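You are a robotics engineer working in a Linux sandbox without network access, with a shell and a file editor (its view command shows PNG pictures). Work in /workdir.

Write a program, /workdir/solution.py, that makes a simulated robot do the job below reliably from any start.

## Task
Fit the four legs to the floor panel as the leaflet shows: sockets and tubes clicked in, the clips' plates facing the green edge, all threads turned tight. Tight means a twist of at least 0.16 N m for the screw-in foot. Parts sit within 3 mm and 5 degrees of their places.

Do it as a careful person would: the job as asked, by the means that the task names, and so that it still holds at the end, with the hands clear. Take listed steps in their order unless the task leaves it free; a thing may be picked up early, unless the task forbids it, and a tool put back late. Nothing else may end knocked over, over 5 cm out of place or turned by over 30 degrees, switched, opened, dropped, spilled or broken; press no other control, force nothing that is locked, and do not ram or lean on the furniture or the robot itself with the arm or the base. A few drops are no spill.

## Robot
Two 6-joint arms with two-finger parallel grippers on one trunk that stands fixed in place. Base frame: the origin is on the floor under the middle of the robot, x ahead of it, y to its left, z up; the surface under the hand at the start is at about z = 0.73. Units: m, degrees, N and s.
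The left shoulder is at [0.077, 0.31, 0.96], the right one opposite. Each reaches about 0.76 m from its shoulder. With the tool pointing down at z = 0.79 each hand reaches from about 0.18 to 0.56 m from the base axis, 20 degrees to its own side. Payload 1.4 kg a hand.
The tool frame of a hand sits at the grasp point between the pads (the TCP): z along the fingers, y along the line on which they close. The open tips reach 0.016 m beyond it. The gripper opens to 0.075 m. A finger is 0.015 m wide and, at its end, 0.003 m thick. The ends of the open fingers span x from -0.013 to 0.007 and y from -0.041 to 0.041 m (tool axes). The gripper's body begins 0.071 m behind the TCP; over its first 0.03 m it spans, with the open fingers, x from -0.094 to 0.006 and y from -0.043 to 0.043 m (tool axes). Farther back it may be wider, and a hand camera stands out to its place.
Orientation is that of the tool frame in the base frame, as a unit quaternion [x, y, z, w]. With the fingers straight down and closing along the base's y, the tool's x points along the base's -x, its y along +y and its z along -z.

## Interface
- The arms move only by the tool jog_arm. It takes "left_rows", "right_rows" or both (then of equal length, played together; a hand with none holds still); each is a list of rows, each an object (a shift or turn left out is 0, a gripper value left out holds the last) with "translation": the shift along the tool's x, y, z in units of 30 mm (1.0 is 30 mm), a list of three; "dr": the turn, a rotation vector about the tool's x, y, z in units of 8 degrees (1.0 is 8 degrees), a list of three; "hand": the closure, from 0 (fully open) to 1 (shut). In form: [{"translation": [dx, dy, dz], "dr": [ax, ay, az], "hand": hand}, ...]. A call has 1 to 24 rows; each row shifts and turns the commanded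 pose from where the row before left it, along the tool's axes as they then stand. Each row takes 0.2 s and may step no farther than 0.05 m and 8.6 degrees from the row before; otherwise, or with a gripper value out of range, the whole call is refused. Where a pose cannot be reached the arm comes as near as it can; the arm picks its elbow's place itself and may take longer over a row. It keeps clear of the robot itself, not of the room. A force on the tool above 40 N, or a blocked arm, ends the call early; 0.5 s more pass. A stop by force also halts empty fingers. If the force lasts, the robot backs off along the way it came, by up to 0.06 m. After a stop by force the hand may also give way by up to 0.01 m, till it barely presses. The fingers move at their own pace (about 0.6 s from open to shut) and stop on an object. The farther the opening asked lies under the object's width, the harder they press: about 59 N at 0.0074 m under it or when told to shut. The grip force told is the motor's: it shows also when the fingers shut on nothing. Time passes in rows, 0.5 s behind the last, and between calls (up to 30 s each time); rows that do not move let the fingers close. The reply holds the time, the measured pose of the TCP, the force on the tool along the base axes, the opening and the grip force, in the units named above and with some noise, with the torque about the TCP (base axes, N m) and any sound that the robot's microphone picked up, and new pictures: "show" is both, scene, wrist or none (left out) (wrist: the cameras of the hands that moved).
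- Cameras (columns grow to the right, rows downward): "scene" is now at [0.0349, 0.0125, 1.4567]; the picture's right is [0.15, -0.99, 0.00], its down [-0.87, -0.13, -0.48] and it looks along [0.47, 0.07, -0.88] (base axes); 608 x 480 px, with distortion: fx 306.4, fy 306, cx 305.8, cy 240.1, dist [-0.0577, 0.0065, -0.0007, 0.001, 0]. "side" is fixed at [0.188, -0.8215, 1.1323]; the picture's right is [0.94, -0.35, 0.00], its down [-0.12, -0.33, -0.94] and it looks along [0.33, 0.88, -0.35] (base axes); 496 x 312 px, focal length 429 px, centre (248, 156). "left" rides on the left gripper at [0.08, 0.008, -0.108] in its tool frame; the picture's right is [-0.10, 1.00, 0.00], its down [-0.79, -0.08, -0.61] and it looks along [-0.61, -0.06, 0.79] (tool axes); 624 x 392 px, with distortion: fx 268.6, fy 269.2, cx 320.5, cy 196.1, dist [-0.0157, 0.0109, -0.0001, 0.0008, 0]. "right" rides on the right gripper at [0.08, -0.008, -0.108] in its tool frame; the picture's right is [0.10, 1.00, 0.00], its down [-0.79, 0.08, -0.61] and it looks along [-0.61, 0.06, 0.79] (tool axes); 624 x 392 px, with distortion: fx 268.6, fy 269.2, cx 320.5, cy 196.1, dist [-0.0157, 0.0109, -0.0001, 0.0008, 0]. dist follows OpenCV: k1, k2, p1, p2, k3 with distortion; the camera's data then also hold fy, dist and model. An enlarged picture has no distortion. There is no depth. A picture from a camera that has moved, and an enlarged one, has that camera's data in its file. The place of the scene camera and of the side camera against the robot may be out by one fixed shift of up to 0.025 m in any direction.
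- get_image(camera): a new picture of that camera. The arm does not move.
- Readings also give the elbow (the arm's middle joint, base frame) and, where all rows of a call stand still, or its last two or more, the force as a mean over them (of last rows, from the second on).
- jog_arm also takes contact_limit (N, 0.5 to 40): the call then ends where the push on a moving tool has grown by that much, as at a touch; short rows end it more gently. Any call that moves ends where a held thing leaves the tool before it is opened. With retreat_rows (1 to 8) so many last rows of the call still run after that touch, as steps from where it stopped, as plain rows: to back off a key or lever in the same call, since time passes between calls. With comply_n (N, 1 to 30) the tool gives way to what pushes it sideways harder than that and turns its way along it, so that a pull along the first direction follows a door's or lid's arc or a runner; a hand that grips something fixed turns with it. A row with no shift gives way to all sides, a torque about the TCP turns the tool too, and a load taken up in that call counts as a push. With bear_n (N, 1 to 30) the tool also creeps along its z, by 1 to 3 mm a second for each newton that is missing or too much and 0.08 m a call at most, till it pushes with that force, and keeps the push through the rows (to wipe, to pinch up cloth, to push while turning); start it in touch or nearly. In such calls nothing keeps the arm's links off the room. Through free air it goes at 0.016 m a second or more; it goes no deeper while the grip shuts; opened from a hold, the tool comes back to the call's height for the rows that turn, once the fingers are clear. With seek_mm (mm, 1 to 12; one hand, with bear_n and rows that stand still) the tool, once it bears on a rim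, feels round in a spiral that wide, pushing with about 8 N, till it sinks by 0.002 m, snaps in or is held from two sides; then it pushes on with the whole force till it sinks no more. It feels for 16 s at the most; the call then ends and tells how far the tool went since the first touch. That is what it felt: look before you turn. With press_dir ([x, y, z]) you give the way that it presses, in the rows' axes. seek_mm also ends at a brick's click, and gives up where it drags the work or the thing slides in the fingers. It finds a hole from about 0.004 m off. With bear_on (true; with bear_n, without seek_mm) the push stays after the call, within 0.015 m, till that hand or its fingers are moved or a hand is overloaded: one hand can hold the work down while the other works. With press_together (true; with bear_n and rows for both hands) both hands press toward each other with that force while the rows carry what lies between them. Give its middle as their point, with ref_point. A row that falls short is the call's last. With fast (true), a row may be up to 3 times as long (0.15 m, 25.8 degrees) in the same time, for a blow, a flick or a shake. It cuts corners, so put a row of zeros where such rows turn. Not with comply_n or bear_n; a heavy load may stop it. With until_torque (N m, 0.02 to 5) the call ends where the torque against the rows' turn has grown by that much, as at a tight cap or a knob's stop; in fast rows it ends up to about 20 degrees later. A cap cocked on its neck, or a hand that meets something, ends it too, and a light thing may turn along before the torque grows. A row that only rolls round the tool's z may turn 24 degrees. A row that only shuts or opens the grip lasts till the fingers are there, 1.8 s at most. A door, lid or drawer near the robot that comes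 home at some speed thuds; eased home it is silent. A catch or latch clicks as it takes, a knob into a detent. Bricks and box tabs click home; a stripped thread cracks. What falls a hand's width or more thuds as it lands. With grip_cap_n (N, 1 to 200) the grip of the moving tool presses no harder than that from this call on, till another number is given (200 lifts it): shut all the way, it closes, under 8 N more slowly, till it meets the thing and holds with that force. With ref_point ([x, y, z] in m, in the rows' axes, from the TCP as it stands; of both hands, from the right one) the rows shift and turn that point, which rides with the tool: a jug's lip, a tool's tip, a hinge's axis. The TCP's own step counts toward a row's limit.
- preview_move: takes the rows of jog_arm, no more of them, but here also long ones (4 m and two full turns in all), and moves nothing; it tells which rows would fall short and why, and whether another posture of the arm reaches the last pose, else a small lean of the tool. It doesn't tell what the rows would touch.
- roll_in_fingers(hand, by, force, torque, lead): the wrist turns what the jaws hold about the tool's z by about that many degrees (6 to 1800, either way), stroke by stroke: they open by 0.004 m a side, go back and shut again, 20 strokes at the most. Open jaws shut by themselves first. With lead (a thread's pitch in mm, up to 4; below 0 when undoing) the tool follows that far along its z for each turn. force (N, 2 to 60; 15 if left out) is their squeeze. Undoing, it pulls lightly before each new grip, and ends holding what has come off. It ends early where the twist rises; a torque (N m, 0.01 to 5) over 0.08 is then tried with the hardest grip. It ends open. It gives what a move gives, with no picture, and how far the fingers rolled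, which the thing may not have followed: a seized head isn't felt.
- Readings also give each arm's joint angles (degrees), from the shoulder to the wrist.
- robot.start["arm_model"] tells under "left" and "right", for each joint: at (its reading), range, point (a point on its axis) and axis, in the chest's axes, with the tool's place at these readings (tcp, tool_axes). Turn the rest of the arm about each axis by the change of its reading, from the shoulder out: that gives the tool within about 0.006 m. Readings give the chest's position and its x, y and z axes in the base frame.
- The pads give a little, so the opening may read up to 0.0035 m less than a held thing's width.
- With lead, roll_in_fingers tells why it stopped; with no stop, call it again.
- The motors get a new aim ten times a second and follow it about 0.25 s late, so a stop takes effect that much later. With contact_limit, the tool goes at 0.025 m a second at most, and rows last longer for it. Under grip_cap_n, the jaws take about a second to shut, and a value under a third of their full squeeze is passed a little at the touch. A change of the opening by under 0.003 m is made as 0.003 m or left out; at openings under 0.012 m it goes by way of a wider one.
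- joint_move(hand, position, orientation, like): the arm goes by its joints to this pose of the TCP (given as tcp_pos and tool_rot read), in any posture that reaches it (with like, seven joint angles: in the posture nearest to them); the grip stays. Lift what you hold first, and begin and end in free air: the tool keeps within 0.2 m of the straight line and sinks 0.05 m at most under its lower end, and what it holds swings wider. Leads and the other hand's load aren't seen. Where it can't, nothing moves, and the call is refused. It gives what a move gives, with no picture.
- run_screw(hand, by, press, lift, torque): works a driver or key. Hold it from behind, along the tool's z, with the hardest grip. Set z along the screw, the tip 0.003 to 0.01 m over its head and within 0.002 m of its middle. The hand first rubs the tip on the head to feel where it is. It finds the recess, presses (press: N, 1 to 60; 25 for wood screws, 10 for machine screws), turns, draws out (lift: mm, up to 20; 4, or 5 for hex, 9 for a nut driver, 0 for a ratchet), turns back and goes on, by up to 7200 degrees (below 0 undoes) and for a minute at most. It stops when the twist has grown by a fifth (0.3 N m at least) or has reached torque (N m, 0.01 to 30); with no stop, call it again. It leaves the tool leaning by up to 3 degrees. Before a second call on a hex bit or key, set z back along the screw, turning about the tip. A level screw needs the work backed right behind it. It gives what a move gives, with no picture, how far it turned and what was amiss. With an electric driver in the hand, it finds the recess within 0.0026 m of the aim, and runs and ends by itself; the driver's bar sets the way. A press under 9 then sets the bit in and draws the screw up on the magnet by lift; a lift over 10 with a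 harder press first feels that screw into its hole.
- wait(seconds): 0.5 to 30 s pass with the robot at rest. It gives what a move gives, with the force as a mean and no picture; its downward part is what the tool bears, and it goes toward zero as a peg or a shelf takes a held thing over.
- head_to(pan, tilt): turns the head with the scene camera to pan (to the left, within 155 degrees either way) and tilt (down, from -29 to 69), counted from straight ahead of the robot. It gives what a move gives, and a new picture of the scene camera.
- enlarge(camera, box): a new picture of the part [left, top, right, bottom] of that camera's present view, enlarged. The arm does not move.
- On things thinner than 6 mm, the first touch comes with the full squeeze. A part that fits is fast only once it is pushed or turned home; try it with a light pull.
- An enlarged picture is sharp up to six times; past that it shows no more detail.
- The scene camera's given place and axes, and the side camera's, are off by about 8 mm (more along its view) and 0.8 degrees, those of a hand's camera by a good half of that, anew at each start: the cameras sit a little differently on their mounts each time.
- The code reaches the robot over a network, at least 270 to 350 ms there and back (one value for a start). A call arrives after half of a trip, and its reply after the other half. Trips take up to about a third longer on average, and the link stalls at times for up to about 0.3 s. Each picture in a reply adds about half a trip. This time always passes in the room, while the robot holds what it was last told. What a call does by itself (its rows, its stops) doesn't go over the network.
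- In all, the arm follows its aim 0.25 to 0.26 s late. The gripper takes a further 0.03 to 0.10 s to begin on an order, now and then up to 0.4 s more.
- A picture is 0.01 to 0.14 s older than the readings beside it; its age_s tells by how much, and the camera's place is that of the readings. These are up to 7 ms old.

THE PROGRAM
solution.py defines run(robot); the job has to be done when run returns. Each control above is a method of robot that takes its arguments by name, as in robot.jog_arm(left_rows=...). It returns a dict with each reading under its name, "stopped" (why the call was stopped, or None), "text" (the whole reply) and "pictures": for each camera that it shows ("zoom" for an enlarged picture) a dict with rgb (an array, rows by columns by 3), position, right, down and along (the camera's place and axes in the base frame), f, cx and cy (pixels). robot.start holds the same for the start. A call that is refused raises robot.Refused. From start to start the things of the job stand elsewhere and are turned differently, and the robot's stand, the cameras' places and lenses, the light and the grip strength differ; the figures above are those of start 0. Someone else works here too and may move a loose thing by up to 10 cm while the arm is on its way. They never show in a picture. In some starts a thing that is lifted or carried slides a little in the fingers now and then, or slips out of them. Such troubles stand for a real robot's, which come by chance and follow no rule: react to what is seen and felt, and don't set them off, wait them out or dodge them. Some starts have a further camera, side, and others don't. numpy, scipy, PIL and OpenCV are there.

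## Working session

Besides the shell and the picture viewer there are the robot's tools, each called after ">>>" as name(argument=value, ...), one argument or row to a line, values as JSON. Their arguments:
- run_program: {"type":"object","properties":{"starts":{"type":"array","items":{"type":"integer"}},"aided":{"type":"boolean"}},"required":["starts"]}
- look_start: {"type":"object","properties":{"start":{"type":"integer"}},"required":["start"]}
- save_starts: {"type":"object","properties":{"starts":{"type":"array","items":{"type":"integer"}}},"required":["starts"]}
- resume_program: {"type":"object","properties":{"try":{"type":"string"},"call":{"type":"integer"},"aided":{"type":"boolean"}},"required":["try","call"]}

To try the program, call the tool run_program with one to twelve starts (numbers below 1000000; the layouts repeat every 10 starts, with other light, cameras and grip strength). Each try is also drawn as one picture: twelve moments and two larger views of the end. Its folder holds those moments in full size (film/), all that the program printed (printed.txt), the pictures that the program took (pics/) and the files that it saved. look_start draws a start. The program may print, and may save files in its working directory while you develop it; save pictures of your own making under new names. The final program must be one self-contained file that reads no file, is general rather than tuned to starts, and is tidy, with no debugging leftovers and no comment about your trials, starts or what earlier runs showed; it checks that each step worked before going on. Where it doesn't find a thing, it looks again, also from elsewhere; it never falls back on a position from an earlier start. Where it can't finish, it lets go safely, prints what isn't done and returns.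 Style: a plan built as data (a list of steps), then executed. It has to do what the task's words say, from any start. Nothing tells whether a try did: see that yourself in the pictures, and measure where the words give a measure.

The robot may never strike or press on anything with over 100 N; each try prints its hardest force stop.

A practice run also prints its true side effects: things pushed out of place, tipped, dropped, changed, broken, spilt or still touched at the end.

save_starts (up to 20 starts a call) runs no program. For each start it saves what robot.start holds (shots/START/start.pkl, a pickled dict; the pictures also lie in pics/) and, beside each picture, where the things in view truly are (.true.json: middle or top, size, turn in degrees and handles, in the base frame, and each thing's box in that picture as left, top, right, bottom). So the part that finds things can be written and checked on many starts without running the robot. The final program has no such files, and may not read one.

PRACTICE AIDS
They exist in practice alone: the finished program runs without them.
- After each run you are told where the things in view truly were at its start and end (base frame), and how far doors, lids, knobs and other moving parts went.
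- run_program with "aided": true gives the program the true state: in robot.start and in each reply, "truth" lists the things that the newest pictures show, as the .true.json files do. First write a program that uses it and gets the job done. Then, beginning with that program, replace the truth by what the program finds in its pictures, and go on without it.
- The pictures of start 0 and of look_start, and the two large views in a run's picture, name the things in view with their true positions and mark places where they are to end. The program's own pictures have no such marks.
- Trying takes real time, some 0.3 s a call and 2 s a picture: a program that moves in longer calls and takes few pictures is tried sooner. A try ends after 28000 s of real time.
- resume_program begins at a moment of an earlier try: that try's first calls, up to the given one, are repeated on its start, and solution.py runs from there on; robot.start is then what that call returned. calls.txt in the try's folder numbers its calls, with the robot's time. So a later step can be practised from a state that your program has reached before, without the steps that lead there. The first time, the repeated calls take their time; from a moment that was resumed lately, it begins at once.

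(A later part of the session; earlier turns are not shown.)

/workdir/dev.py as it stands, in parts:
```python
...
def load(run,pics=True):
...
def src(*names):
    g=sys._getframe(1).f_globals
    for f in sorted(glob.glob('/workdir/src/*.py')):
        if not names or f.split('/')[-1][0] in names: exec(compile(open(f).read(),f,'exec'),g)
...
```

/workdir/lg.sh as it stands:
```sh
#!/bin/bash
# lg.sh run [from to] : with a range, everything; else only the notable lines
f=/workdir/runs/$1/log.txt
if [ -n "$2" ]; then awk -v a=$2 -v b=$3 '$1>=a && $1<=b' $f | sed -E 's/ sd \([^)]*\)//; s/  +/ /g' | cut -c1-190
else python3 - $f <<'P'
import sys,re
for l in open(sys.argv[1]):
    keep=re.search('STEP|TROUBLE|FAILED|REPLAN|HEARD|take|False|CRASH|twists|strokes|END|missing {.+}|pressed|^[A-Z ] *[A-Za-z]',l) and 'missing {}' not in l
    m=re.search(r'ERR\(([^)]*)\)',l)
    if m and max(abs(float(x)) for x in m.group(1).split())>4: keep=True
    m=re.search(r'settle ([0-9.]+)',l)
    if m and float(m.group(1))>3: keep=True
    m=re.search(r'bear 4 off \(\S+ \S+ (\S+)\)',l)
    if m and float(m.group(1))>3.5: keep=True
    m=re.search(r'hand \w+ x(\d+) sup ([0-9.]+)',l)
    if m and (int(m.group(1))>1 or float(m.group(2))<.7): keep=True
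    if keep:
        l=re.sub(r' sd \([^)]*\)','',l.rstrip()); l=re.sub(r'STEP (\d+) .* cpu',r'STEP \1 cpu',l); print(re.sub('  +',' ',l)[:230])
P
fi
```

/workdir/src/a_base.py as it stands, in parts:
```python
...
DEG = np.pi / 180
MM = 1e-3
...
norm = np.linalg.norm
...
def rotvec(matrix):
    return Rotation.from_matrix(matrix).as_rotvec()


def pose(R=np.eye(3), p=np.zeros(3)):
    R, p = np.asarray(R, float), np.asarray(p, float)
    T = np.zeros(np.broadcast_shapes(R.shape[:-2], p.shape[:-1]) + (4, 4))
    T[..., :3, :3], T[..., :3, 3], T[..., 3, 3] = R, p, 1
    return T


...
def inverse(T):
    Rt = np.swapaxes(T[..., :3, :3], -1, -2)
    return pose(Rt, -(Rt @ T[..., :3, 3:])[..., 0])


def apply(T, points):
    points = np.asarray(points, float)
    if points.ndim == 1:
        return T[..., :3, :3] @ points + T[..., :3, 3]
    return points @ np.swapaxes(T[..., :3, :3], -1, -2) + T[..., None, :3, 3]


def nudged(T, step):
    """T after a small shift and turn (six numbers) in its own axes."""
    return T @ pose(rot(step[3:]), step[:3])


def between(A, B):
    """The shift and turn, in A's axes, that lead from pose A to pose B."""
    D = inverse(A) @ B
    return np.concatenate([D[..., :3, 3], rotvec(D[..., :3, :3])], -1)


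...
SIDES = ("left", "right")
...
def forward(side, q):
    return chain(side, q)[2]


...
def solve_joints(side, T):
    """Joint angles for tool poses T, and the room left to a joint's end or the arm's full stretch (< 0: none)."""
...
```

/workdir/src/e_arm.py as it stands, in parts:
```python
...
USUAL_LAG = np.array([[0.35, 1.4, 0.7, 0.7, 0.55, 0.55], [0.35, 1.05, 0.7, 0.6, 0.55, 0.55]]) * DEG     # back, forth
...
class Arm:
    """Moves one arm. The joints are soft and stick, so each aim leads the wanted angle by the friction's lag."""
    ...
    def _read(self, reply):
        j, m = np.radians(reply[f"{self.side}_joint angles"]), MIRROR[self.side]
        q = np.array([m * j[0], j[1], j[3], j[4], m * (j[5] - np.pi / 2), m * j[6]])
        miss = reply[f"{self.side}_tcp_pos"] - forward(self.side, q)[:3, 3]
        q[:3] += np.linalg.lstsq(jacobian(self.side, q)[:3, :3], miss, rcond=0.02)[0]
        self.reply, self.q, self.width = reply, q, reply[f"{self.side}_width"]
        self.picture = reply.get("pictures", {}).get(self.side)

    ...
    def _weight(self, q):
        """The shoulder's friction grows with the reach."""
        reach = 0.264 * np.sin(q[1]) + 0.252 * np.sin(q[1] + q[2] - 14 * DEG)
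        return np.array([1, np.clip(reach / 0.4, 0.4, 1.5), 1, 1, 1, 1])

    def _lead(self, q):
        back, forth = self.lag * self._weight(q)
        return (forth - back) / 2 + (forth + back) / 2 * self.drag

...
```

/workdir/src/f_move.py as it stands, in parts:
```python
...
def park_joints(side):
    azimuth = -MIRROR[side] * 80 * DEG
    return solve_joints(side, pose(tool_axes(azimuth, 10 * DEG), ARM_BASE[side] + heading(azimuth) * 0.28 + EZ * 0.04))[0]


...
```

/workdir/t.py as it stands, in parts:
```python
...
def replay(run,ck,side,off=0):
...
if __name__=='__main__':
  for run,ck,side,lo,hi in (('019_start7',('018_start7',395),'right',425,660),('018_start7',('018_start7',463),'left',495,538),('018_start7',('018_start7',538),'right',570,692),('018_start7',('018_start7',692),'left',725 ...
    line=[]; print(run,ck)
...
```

```bash
cd /workdir && grep "seated foot" runs/018_start7/log.txt | cut -c1-150 | head -8; grep "sight foot" runs/018_start7/log.txt | cut -c1-170;  ./lg.sh 018_start7 692 710;  ./lg.sh 018_start7 463 492; export OMP_NUM_THREADS=1; cat > t2.py <<'E'
from t import *
for run,ck,side,lo,hi in (('018_start7',('018_start7',692),'right',694,710),('018_start7',('018_start7',463),'right',465,471)):
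  print()
  for n,goal,q,w,hand,moved in replay(run,ck,side):
    if lo<n<hi: print(n,(q/DEG).round(1),'goal-q',((goal-q)/DEG).round(1),'aim moved',(moved/DEG).round(1))
E
python t2.py
```

```text
 797 1660     seated foot (-65.4 100.6) 0.81 (-1.5 -0.1 -6.6|0.0 -1.2 0.0)
 797 1660     seated foot (-67.9 -99.4) 0.78 (-1.0 0.1 -7.7|-0.3 -1.0 -0.0)
 797 1660     seated foot (84.6 98.7) 0.83 (-0.0 0.2 -5.2|0.1 -0.9 -0.0)
 797 1660     seated foot (82.1 -101.3) 0.85 (-0.8 0.3 -5.8|-0.1 -0.8 -0.0)
 814 1687     seated foot (-65.4 100.6) 0.80 (-1.5 -0.1 -6.6|0.0 -1.2 0.0)
 814 1687     seated foot (-67.9 -99.4) 0.79 (-1.5 0.4 -6.7|-0.2 -0.9 -0.0)
 814 1687     seated foot (84.6 98.7) 0.83 (-0.0 0.3 -5.2|0.1 -1.0 0.0)
 814 1687     seated foot (82.1 -101.3) 0.85 (-0.3 0.1 -6.5|-0.0 -0.8 -0.0)
 398  784     sight foot True x1 sup 0.88/135 o0.93 c0.78 slide 1.8 moved (0.3 -0.7 0.0|-0.4 0.9 -0.0) ERR(-0.1 -0.4 -0.6) tilt 0.2/0
 426  830     sight foot True x1 sup 0.90/123 o0.93 c0.83 slide 0.0 moved (-0.7 -0.2 1.0|0.2 -0.7 -0.0) ERR(-0.3 -0.4 -0.7) tilt 0.8/0
 465  953     sight foot True x1 sup 0.95/131 o0.96 c0.90 slide 3.3 moved (0.3 -0.4 -0.1|-0.1 0.1 -0.0) ERR(0.4 -0.8 -0.6) tilt 0.1/0
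 496 1015     sight foot True x1 sup 0.93/109 o0.95 c0.84 slide 0.0 moved (-1.5 1.0 1.1|-0.0 -0.4 -0.0) ERR(-1.1 0.4 -0.6) tilt 0.4/0
 542 1141     sight foot True x1 sup 0.78/121 o0.84 c0.69 slide 0.0 moved (1.9 0.4 0.7|0.8 1.0 0.0) ERR(1.4 0.3 0.2) tilt 0.5/0
 568 1184     sight foot True x1 sup 0.89/121 o0.87 c0.90 slide 0.0 moved (-1.4 0.2 2.2|-0.1 0.4 0.0) ERR(-1.4 0.3 0.4) tilt 0.4/0
 694 1438     sight foot True x1 sup 0.94/137 o0.95 c0.89 slide 1.9 moved (0.6 0.2 -0.2|0.4 -0.3 0.0) ERR(0.5 -0.1 -0.6) tilt 0.6/0
 724 1495     sight foot True x1 sup 0.73/126 o0.77 c0.64 slide 0.0 moved (-1.1 1.0 2.3|0.5 0.2 -0.0) ERR(-1.2 0.2 0.5) tilt 0.6/0
 692 1434 twists 59:0.05 180:0.13 300:0.18 302:0.32 304:0.35 306:0.08 420:0.25 422:0.33 424:0.26 426:0.16 428:0.32 430:0.10 540:0.32 542:0.34 544:0.22 546:0.22 548:0.24 550:0.18 553:0.26 555
 692 1434 STEP 15 screw in the foot of leg 4 till it is tight cpu 8
 692 1434 move cost 12 to leg
 692 1434 take foot (131.9 -246.3 757.6) t0 right h9 lean 25
 693 1438 fix r OK x1 0.94/107 0.89/17 surprise (-0.0 1.1 -0.1|0.2 -0.1 -0.0) panel (-0.8 -0.6) -0.5
 694 1438 sight foot True x1 sup 0.94/137 o0.95 c0.89 slide 1.9 moved (0.6 0.2 -0.2|0.4 -0.3 0.0) ERR(0.5 -0.1 -0.6) tilt 0.6/0
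 697 1443 settle 7.3 in 2 q3 72
 699 1447 settle 6.0 in 1 q3 67
 700 1448 shut w 0.047 off (6.2 -1.2 -0.9|-0.0 0.6 0.1)
 703 1456 hand foot x1 sup 0.90/108 o0.92 c0.82 moved (-0.7 0.3 0.6|-0.1 -0.1 0.1) w 0.047 ERR(-0.7 0.1 -1.3) tilt 1.2/2
 703 1456 fix r OK x1 0.87/181 0.95/38 surprise (0.6 -1.4 1.3|-0.0 -0.0 0.2) panel (-0.6 -0.6) -0.5
 708 1464 settle 4.1 in 4 q3 88
 710 1465 hand foot x1 sup 0.88/107 o0.85 c0.89 moved (0.5 0.0 -0.7|-0.1 0.4 0.0) w 0.047 ERR(0.5 -2.5 0.6) tilt 0.6/1
 710 1465 fix r OK x1 0.89/184 0.95/37 surprise (-1.6 0.9 -0.5|-0.2 0.1 0.3) panel (-0.5 -0.8) -0.5
 463 948 twists 59:0.07 180:-0.74 300:-0.20 420:-1.63 540:-2.17 660:-1.16 780:-2.26 895:-2.52 900:1.86
 463 948 STEP 13 screw in the foot of leg 2 till it is tight cpu 5
 463 948 move cost 13 to leg
 463 948 take foot (89.1 -444.4 757.5) t0 right h9 lean 40
 464 953 fix r OK x1 0.83/87 0.00/0 surprise (-0.5 2.2 -0.8|0.3 0.0 0.0) panel (0.5 -0.2) -0.0
 465 953 sight foot True x1 sup 0.95/131 o0.96 c0.90 slide 3.3 moved (0.3 -0.4 -0.1|-0.1 0.1 -0.0) ERR(0.4 -0.8 -0.6) tilt 0.1/0
 469 960 settle 3.4 in 1 q3 89
 470 962 shut w 0.047 off (3.2 -1.3 -0.6|0.0 0.3 0.1)
 474 972 hand foot x1 sup 0.95/93 o0.92 c0.94 moved (-0.7 0.4 1.3|-0.5 -0.2 0.4) w 0.047 ERR(-0.5 1.5 -1.0) tilt 0.5/1
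 474 972 fix r OK x1 0.97/95 0.82/9 surprise (-0.5 -1.6 0.4|-0.1 -0.0 0.0) panel (0.3 -0.3) -0.0
 479 980 settle 3.2 in 4 q3 67
 481 982 hand foot x1 sup 0.92/94 o0.89 c0.91 moved (0.9 -0.5 -1.1|0.2 0.2 -0.1) w 0.047 ERR(-1.8 -1.2 0.2) tilt 0.8/1
 481 982 fix r OK x1 0.97/94 0.86/12 surprise (-0.0 0.1 -1.0|0.0 0.0 0.0) panel (0.3 -0.3) -0.0
 486 990 settle 0.4 in 5 q3 67
 488 994 bear 4 off (-1.7 -3.4 -1.8) turn 0.6 F [-0.6, 0.4, 9.0] 
 492 1001 strokes left lean 45 90

695 [-4.6 51.6 71.9 32.1 -0.4  1.7] goal-q [ 0.6  1.1 -1.9  0.3  0.2  0.3] aim moved [-0.3  2.7 -3.  -1.6 -1.5 -1.5]
696 [-4.1 51.5 71.7 32.1 -0.3  1.8] goal-q [ 0.1  1.1 -1.7  0.3 -0.2 -0.1] aim moved [0.9 0.  0.  1.3 0.3 0.3]
697 [-4.3 51.8 71.6 32.5 -0.9  1.8] goal-q [ 0.6  1.1 -1.6 -0.   0.2 -0.3] aim moved [-0.6  0.2  0.   0.1 -0.8  0.1]
698 [-4.  57.4 67.9 30.5 -0.3  1.9] goal-q [ 0.   1.1 -2.2  0.5  0.   0.1] aim moved [ 0.6  5.8 -4.4 -2.8  1.5  0.9]
699 [-4.1 57.6 67.4 30.7 -0.4  1.9] goal-q [ 0.4  1.  -1.7  0.4  0.5  0.7] aim moved [-0.4  0.  -0.   1.4 -0.5 -0.8]
700 [-4.1 57.7 67.2 31.  -0.5  1.9] goal-q [ 0.4  0.9 -1.5  0.1  0.6  0.7] aim moved [0. 0. 0. 0. 0. 0.]
701 [-4.  53.7 64.9 36.8 -0.4  1.9] goal-q [ 0.1  1.3 -2.4  0.9  0.5  0.5] aim moved [ 0.1 -6.9 -3.2  6.6  0.1  0.2]
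702 [42.3 28.7 85.6 42.9  0.1  3.7] goal-q [-1.   0.6 -0.9 -0.5 -0.5 -0.8] aim moved [ 45.5 -22.8  23.8   3.3   0.3   1.5]
704 [42.3 29.6 87.  40.7  0.2  3.7] goal-q [-0.9  0.5 -0.5 -1.2 -0.4 -0.5] aim moved [ 0.1  0.8  1.9 -2.8  0.2  0.3]
705 [41.9 29.5 88.  39.   0.   3.9] goal-q [-0.5  1.5 -0.4 -0.9 -0.  -0.5] aim moved [-0.9 -1.8  1.1 -1.4 -0.8 -0.2]
706 [41.5 29.5 87.9 38.2  0.2  4. ] goal-q [-0.4  1.4 -0.3 -0.3 -0.6 -0.8] aim moved [-0.2 -0.1 -1.7 -0.2  0.5  0.2]
707 [41.8 29.5 88.2 37.6  0.1  3.8] goal-q [-0.8  1.4 -1.1 -0.1 -0.4 -0.6] aim moved [ 0.7  0.   1.2 -0.4  0.2 -1.3]
708 [41.4 29.5 88.1 38.5  0.   3.9] goal-q [-0.4  1.5 -0.5 -0.2 -0.  -0.9] aim moved [-0.8 -0.  -1.2  2.1 -0.8  1.1]
709 [41.4 29.5 88.1 38.6  0.   3.9] goal-q [-0.4  1.5 -0.5 -0.3 -0.  -0.9] aim moved [0. 0. 0. 0. 0. 0.]

466 [-25.5  43.6  94.4   2.2  -0.7   0.6] goal-q [ 0.4  0.2 -0.5  0.4  0.3  0.1] aim moved [-0.1  3.3 -4.2 -0.7  1.3 -0.3]
467 [-25.2  43.5  94.4   1.8  -0.4   0.6] goal-q [-0.   1.7 -0.8  0.2  0.  -0.3] aim moved [ 0.8 -1.8  1.2 -0.6 -0.   0.5]
468 [-25.3  49.9  89.2   1.6  -0.4   0.6] goal-q [ 0.1  0.3 -1.3  0.6  0.   0.1] aim moved [-0.2  8.3 -7.3  2.   0.   0.6]
469 [-25.4  50.   88.6   2.   -0.5   0.6] goal-q [ 0.4  0.2 -0.7  0.2  0.6  0.6] aim moved [-0.3 -0.   0.   0.  -0.5 -0.6]
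470 [-25.4  50.   88.5   2.   -0.6   0.6] goal-q [ 0.4  0.2 -0.7  0.2  0.7  0.6] aim moved [0. 0. 0. 0. 0. 0.]
```

```bash
cd /workdir && export OMP_NUM_THREADS=1; cat > t2.py <<'E'
from t import *
src('a','b','c','d','e','f')
for run,side in (('018_start7','right'),('018_start7','left'),('017_start7','right')):
    A=Arm.__new__(Arm); A.side=side; P=park_joints(side); last=False; print(run,side); prev=None
    for n,nm,k,r in load(run,False):
        if side+'_tcp_pos' in r:
            A._read(r); near=abs(A.q-P).max()<8*DEG
            if near: prev=(n,nm,((A.q-P)/DEG).round(1),(between(forward(side,P),forward(side,A.q))[:3]*1e3).round(1))
            if last and not near: print('  ',*prev)
            last=near
    if last: print('  ',*prev)
for n in (299,395,463,538,692,785):
    d=pickle.load(open('runs/018_start7/ck/%d.pkl'%n,'rb')); print(n,[(d['arms'][s][0]['lag']/DEG).round(1).tolist() for s in ('right',)],d['arms']['right'][0]['in_step'])
E
python t2.py
```

```text
018_start7 right
   329 jog_arm [-0.5  0.3  0.9 -1.2 -0.3 -0.9] [-0.9 -2.5  5.5]
   396 jog_arm [-0.2  1.1 -1.2  0.4  0.6  0. ] [-3.7 -2.5  0.4]
   540 jog_arm [-0.6 -0.3 -0.4  1.1 -0.4 -0.6] [ 2.9 -2.2 -3.7]
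   787 head_to [-1.8 -0.2 -1.3  2.  -0.2 -1.7] [ 2.8 -9.2 -7. ]
   804 head_to [-1.6  0.1 -1.6  0.8 -0.4 -1.1] [-4.  -7.6 -6. ]
   830 head_to [-1.9  0.5 -1.5  0.2 -0.3 -1.4] [-5.8 -9.7 -3.1]
   847 head_to [-1.9  0.4 -1.4  0.2 -0.5 -1.5] [-5.6 -9.3 -3.4]
018_start7 left
   346 jog_arm [ 0.9  0.4  0.5 -0.2  0.1  0.8] [1.5 4.6 3.6]
   493 jog_arm [ 1.2 -0.3 -1.7  1.   0.6  0.9] [-3.6  4.8 -8.7]
   722 jog_arm [ 0.7 -0.8  0.6  1.  -0.5 -0.3] [ 6.9  4.3 -2.1]
   847 head_to [ 0.6  0.7 -0.9  0.9 -0.2  0.1] [-0.2  3.7 -0.5]
017_start7 right
   4 head_to [ 0.1 -0.5  0.8  0.4  0.3 -0.6] [ 5.3 -0.9  0.1]
   24 jog_arm [-0.1 -0.   0.3  0.2  0.3  0.2] [ 2.3 -1.   0.8]
   145 jog_arm [-0.5 -0.4  0.3 -0.4 -0.2 -0.3] [-0.3 -2.2 -0.5]
   332 jog_arm [-0.5  0.3  0.9 -1.2 -0.3 -0.9] [-0.8 -2.5  5.5]
   412 head_to [-0.5  0.3 -0.3  0.1  0.2 -0.1] [-0.7 -3.3  0.3]
299 [[[0.3, 1.7, 1.0, 1.4, 0.7, 0.6], [0.5, 1.4, 0.6, 0.6, 0.8, 0.6]]] True
395 [[[0.3, 1.7, 1.0, 1.4, 0.7, 0.6], [0.5, 1.6, 0.6, 0.6, 0.8, 0.6]]] True
463 [[[0.3, 1.7, 1.0, 1.0, 0.5, 0.6], [0.5, 1.6, 0.6, 0.7, 0.6, 0.6]]] True
538 [[[0.3, 1.4, 1.4, 0.6, 0.5, 0.6], [0.5, 1.9, 0.4, 0.9, 0.4, 0.6]]] True
692 [[[0.3, 1.0, 1.4, 0.4, 0.4, 0.6], [0.6, 1.9, 0.3, 0.9, 0.6, 0.8]]] True
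785 [[[0.6, 1.0, 1.4, 1.0, 0.7, 0.8], [0.6, 2.1, 0.3, 0.9, 0.4, 0.8]]] True
```

```bash
cd /workdir && export OMP_NUM_THREADS=1; cat > t2.py <<'E'
from dev import *
src('a','b','c','d','e','f')
L=[x for x in load('017_start7',False) if x[0]<=299]+[x for x in load('018_start7',False) if x[1]!='start']
def rp(T,dp,dq): return pose(Rotation.from_quat(Rotation.from_matrix(T[:3,:3]).as_quat().round(dq)).as_matrix(),T[:3,3].round(dp))
def test(side,row_dec=9,per_row=None,per_call=None,mode=0,show=False):
    A=Arm.__new__(Arm); A.side=side; A.lag=USUAL_LAG; T=None; res=[]; drag=np.zeros(6)
    for n,nm,k,r in L:
        if nm=='joint_move' and k['hand']==side: T=pose(Rotation.from_quat(k['orientation']).as_matrix(),k['position']); aim=solve_joints(side,T)[0]
        if nm=='jog_arm' and side+'_rows' in k:
            Ts=[]
            for row in k[side+'_rows']:
                t,w=np.round(row['translation'],row_dec)*.03,np.round(row['dr'],row_dec)*8*DEG
                if mode==1:
                    if norm(t)<1e-4: t=t*0
                    if norm(w)<.1*DEG: w=w*0
                T=nudged(T,np.concatenate([t,w]))
                if per_row: T=rp(T,*per_row)
                Ts.append(T)
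            if per_call: T=rp(T,*per_call)
            A._read(r); aim=solve_joints(side,T)[0]; res.append((n,between(T,forward(side,A.q))*[1e3,1e3,1e3,57,57,57],(A.q-aim)/DEG))
    ns=np.array([r[0] for r in res]); e=np.array([r[2] for r in res])
    if show:
        for a in range(0,len(e),25): print(ns[a],np.median(e[a:a+25],0).round(1))
    return np.median(norm(e[ns>600],axis=1)).round(2)
for side in SIDES:
    print(side,'exact',test(side,show=True),'rowdec',[test(side,d) for d in (1,2,3)],'row',[test(side,per_row=p) for p in ((3,3),(4,3),(4,4),(3,4))],'call',[test(side,per_call=p) for p in ((3,3),(4,3),(4,4),(3,4))],'dead',test(side,mode=1))
E
python t2.py
```

```text
20 [-0.  -0.   0.2  0.6 -0.  -0. ]
83 [-0.1 -0.1  0.3 -0.1 -0.1  0.1]
111 [-0.  -0.   0.2 -0.2  0.6 -0. ]
139 [-0.  -0.1  0.1  0.6 -0.2 -0.1]
290 [-0.  -1.4  0.2  0.1 -0.5 -0. ]
318 [ 0.1 -0.8  0.8 -0.8 -0.4  0. ]
363 [-0.  -0.3  0.5 -0.2  0.1  0. ]
391 [ 0.2 -1.9  2.1 -1.1  0.   0.1]
515 [-0.2 -2.   1.8 -0.9 -0.   0.1]
540 [ 0.  -1.6  1.3 -0.7 -0.5  0.1]
748 [ 0.5 -1.9  1.7 -0.9 -0.2 -0.1]
773 [ 0.5  0.4  1.1 -0.7 -0.3 -0.2]
left exact 2.66 rowdec [np.float64(64.34), np.float64(5.65), np.float64(2.98)] row [np.float64(8.35), np.float64(4.08), np.float64(2.01), np.float64(4.02)] call [np.float64(3.51), np.float64(2.5), np.float64(3.06), np.float64(7.76)] dead 2.1
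15 [-0.  -0.   0.1  0.6 -0.  -0. ]
48 [-0.  -0.8 -0.1 -0.   0.1  0.1]
162 [-0.2  0.   0.2  0.2  0.1 -0. ]
190 [-0.1  0.1  0.2  0.2  0.2 -0. ]
217 [-0.1 -0.8 -0.   0.7 -0.9 -0. ]
245 [-0.1  0.1  0.2  0.4  0.2 -0. ]
334 [-0.  -0.   0.2 -0.  -0.  -0. ]
414 [-0.1 -1.2  0.3 -0.3 -0.1 -0. ]
440 [-0.3 -2.   2.  -1.3 -0.  -0.1]
466 [-0.1 -0.4  1.6 -0.1  0.   0. ]
493 [-0.1 -0.3  0.5 -0.2 -0.1 -0.1]
569 [ 0.1  0.4  0.5  0.   0.4 -0.1]
594 [ 0.3 -2.   1.9 -1.   0.4 -1. ]
619 [ 0.3 -2.3  1.9 -0.9  0.4 -1. ]
644 [ 0.3 -2.4  1.9 -0.8  0.2 -0.8]
669 [ 0.3 -2.7  2.  -0.8  0.1 -1.2]
695 [ 0.1 -0.6  0.8  0.   0.2 -0. ]
722 [-0.6 -2.6  2.1  0.  -0.3 -0.1]
right exact 3.31 rowdec [np.float64(56.96), np.float64(4.65), np.float64(3.5)] row [np.float64(11.01), np.float64(4.56), np.float64(3.73), np.float64(10.47)] call [np.float64(3.38), np.float64(3.14), np.float64(3.1), np.float64(3.32)] dead 2.68
```

```bash
cd /workdir && export OMP_NUM_THREADS=1; cat > t2.py <<'E'
from dev import *
src('a','b','c','d','e','f')
def seq(runs):
    L=[]
    for run,upto in runs: L+=[x for x in load(run,False) if x[0]<=upto and x[1]!='start']
    return L
A=Arm.__new__(Arm); A.lag=USUAL_LAG
def prep(L,side):
    A.side=side; out=[]; drag=np.zeros(6); T=None
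    for n,nm,k,r in L:
        if nm=='joint_move' and k['hand']==side: T=pose(Rotation.from_quat(k['orientation']).as_matrix(),k['position']); out.append((n,T,None,None,k)); aim=solve_joints(side,T)[0]
        if nm=='jog_arm' and side+'_rows' in k:
            S=np.array([np.concatenate([np.array(x['translation'])*.03,np.array(x['dr'])*8*DEG]) for x in k[side+'_rows']]); A._read(r); lead=0
            for s in S:
                T=nudged(T,s); new=solve_joints(side,T)[0]; A.drag=drag; band=USUAL_LAG.mean(0)*A._weight(new); drag=np.clip(drag+(new-aim)/band,-1,1); aim=new
            A.drag=drag; out.append((n,S,A.q+A._lead(A.q),r['right_width' if side=='right' else 'left_width'],k))
    return out
def test(D,side,f,show=False):
    res=[]
    for n,S,q,w,k in D:
        if q is None: T=S; continue
        T=f(T,S); d=forward(side,q)@inverse(T); p=T[:3,3]
        res.append((n,*((apply(d,p)-p)*1e3),*(rotvec(d[:3,:3])/DEG)))
    res=np.array(res)
    if show:
        for a in range(0,len(res),20): print(int(res[a,0]),np.median(res[a:a+20,1:],0).round(1))
    return round(float(np.median(norm(res[res[:,0]>450,1:4],axis=1))),1)
def exact(T,S):
    for s in S: T=nudged(T,s)
    return T
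def dead(t,w,percall=False):
    def f(T,S):
        for s in S: T=nudged(T,np.concatenate([s[:3]*(norm(s[:3])>t*MM),s[3:]*(norm(s[3:])>w*DEG)]))
        return T
    return f
if __name__=='__main__':
  for runs,side in (([('017_start7',299),('018_start7',999)],'right'),([('017_start7',299),('018_start7',999)],'left'),([('017_start7',299),('018_start7',395),('019_start7',999)],'right')):
    D=prep(seq(runs),side); print(side,test(D,side,exact,True)); print([(t,w,test(D,side,dead(t,w))) for t,w in ((.05,0),(.1,0),(.2,0),(.3,0),(.5,0),(1,0),(0,.05),(0,.1),(0,.2),(0,.5))])
E
python t2.py
```

```text
15 [-1.1 -0.5  1.   0.1  0.1 -0. ]
42 [ 0.8  0.4  1.9  0.4 -0.2 -0.1]
150 [-1.6 -0.4 -1.6  0.   0.1 -0.2]
173 [-1.5 -1.3  0.6 -0.3  0.1 -0.2]
195 [ 0.9 -0.6  2.   0.3 -0.3 -0.1]
217 [-1.5 -0.9 -0.6  0.1  0.6  0. ]
240 [ 0.2  0.1  2.4  0.2 -0.3 -0.3]
262 [-0.9 -0.   0.5  0.2 -0.1 -0.3]
346 [-1.2 -0.9 -2.2  0.1  0.4 -0.2]
419 [-0.8 -0.4  0.5  0.1 -0.1 -0.1]
440 [-1.4 -0.8  0.7  0.1 -0.2  0. ]
460 [-3.7 -1.9  0.6 -0.   0.1 -0.1]
483 [-2.2 -0.9  1.1  0.3 -0.2  0. ]
552 [-1.6 -0.1  0.3  0.1 -0.2  0.1]
574 [-1.8 -1.9  0.2  0.  -0.5  0.1]
594 [-2.5 -1.8  1.4  0.1 -0.3  0.4]
614 [-2.9 -1.6  2.9  0.1 -0.4  0.4]
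634 [-3.2 -1.8  3.4  0.  -0.4  0.4]
654 [-3.2 -2.1  4.1 -0.1 -0.5  0.3]
674 [-3.3 -2.1  5.3 -0.  -0.6  1.2]
695 [-6.2 -1.8  4.4 -0.  -0.  -0.1]
717 [-4.8 -0.7  5.8  0.  -0.2 -0.2]
826 [-5.6 -1.8  5.2  0.  -0.4 -0.4]
right 4.9
[(0.05, 0, 4.7), (0.1, 0, 5.6), (0.2, 0, 7.5), (0.3, 0, 10.9), (0.5, 0, 13.5), (1, 0, 44.0), (0, 0.05, 6.0), (0, 0.1, 7.8), (0, 0.2, 15.4), (0, 0.5, 18.0)]
20 [-2.  -0.1  0.5  0.1  0.2  0.1]
78 [-2.2  0.3 -0.3  0.  -0.  -0.2]
100 [-0.  -4.   6.6 -0.7 -0.6 -0. ]
122 [-1.7 -0.1  0.3 -0.2  0.   0.2]
144 [-2.6  0.9 -0.3  0.3  0.2 -0.1]
290 [-0.4 -0.6  3.6 -0.4 -0.3  0.3]
312 [-1.9 -0.2  0.3 -0.2 -0.   0.1]
352 [-1.6  1.6  1.6  0.1 -0.1  0.2]
374 [-3.3  0.3 -0.6 -0.1  0.2  0.2]
494 [-2.6  2.7  0.6  0.1  0.1  0.1]
515 [-2.1  1.5  1.1  0.1  0.   0.1]
535 [-1.1  0.7  0.5  0.2 -0.3 -0.2]
738 [-0.9  2.3  0.9 -0.   0.  -0.1]
758 [-1.4  3.   1.  -0.2  0.2  0. ]
778 [-0.3  3.3 -1.1  0.2 -0.2  1.4]
left 3.4
[(0.05, 0, 3.4), (0.1, 0, 3.4), (0.2, 0, 3.6), (0.3, 0, 3.5), (0.5, 0, 4.2), (1, 0, 16.9), (0, 0.05, 2.8), (0, 0.1, 3.1), (0, 0.2, 5.4), (0, 0.5, 5.9)]
15 [-1.1 -0.5  1.   0.1  0.1 -0. ]
42 [ 0.8  0.4  1.9  0.4 -0.2 -0.1]
150 [-1.6 -0.4 -1.6  0.   0.1 -0.2]
173 [-1.5 -1.3  0.6 -0.3  0.1 -0.2]
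195 [ 0.9 -0.6  2.   0.3 -0.3 -0.1]
217 [-1.5 -0.9 -0.6  0.1  0.6  0. ]
240 [ 0.2  0.1  2.4  0.2 -0.3 -0.3]
262 [-0.9 -0.   0.5  0.2 -0.1 -0.3]
346 [-0.7  0.1 -0.6  0.2  0.1 -0.3]
419 [-2.6  0.2 -0.1  0.1  0.2  0. ]
440 [-1.7  0.4 -0.4  0.   0.   0.3]
460 [-1.7  0.5 -0.4 -0.  -0.1  0.3]
480 [-1.4  0.5 -0.5 -0.1 -0.2  0.3]
500 [-1.1  0.7 -1.4 -0.3 -0.4  0.2]
520 [-1.2  1.2  0.3 -0.4 -0.6  1. ]
540 [-1.7  1.2 -0.5 -0.4 -0.5  1. ]
560 [-1.1  1.1 -1.3 -0.4 -0.4  0.8]
580 [-0.7  1.2 -0.3 -0.6 -0.3  0.9]
600 [-1.1  1.6 -1.2 -0.7 -0.4  1.3]
620 [-1.1  0.8 -1.4 -0.8 -0.5  2. ]
640 [ 1.3  0.8 -1.6 -0.7 -0.8  0.1]
660 [-2.4  3.8 -5.2 -0.2 -0.2  0.1]
right 3.0
[(0.05, 0, 3.0), (0.1, 0, 3.0), (0.2, 0, 3.2), (0.3, 0, 3.0), (0.5, 0, 9.1), (1, 0, 45.7), (0, 0.05, 3.1), (0, 0.1, 3.5), (0, 0.2, 8.2), (0, 0.5, 5.5)]
```

```bash
cd /workdir && ls && wc -c src/*.py && cat exp/opt.py | head -60
```

```text
__pycache__
cal1.py
cal2.py
cal3.py
cal4.py
cal5.py
clipfit.py
data
det.py
dev.py
ed.py
exp
hv.py
ik1.py
ik2.py
lg.sh
mk.sh
mont.py
pics
pl.py
runs
shots
solution.py
src
start0
t.py
t2.py
tr.py
v
  5180 src/a_base.py
 12512 src/b_shapes.py
 26827 src/c_vision.py
  8078 src/d_world.py
 15038 src/e_arm.py
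 18526 src/f_move.py
 16402 src/g_plan.py
 11859 src/h_work.py
  4421 src/i_main.py
118843 total
RESUME=('018_start7',395); MOST_TROUBLES=1
def tru(name,p):
    t=min((t for t in REC.truth if name in t['name']),key=lambda t:norm(np.array(t['centre'])-ORIGIN-p)); return '%s y%d'%(mm(np.array(t['centre'])-ORIGIN),t['yaw'])
def screw_in(cell,kind,leg,dither):
    bench=cell.bench; foot,arm=bring(cell,kind,leg,dither)
    if arm: let_go(cell,arm)
    arm,grasp,first,last=plan_strokes(cell,foot); opening=grasp.width+0.014
    def tool(spin,turned): return bench.seat(kind,leg)@pose(rot(EZ*spin),-EZ*THREAD_PITCH*min(turned,THREAD_TURN)/(2*np.pi))@grasp.tool
    def arc(start,end,screwing):
        spins=np.linspace(start,end,int(abs(end-start)/(7.5*DEG))+2)[1:]
        return arm.model.joints(np.array([tool(s,foot.turned+screwing*(start-s)) for s in spins]))[0]
    def along(s): return (arm.model.joints(tool(s-DEG/2,foot.turned))[0]-arm.model.joints(tool(s+DEG/2,foot.turned))[0])/DEG
    ss=np.arange(first,last-1e-6,-5*DEG); noise=np.array([abs(along(s))@(STIFFNESS*USUAL_LAG.mean(0)) for s in ss]); s0=ss[noise.argmin()]
    log('noise',noise.round(2),'along',along(s0),'q',dg(arm.model.joints(tool(s0,0))[0]))
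    spin=first; stand_off(cell,arm,foot,tool((first+last)/2,0),opening); reach_in(arm,tool((first+last)/2,0),opening); arm.follow(arc((first+last)/2,first,False)); arm.held=foot
    def stroke(F,a,b,step):
        nonlocal spin
        if abs(spin-a)>1e-6: arm.follow(arc(spin,a,False))
        spin=a; arm.grasp(0,F); out=['w%.1f g%.0f'%(arm.width*1e3,arm.reply[arm.side+'_gripper_force'])]
        while spin>b+1e-6:
            d=min(step,spin-b); arm.follow(arc(spin,spin-d,True)); spin-=d; foot.turned+=d
            out.append('%.2f/%.1f'%((STIFFNESS*(arm.goal-arm.q))@along(spin),arm.width*1e3))
        arm.grasp(opening); arm.picture=None; cell.wrist_view(arm)
        log('F',F,'turned %d'%(foot.turned/DEG),' '.join(out),'foot',tru('foot',foot.middle),'panel',tru('panel',foot.middle))
    while foot.turned<960*DEG: stroke(8,first,last,20*DEG)
    a,b=min(first,s0+20*DEG),max(last,s0-20*DEG)
    for F in (8,8,8,8,8,4,6,12,16,22): stroke(F,a,b,5*DEG)
    for F in (8,12): stroke(F,first,last,20*DEG)
    foot.state='fitted'; let_go(cell,arm); raise Enough()
```

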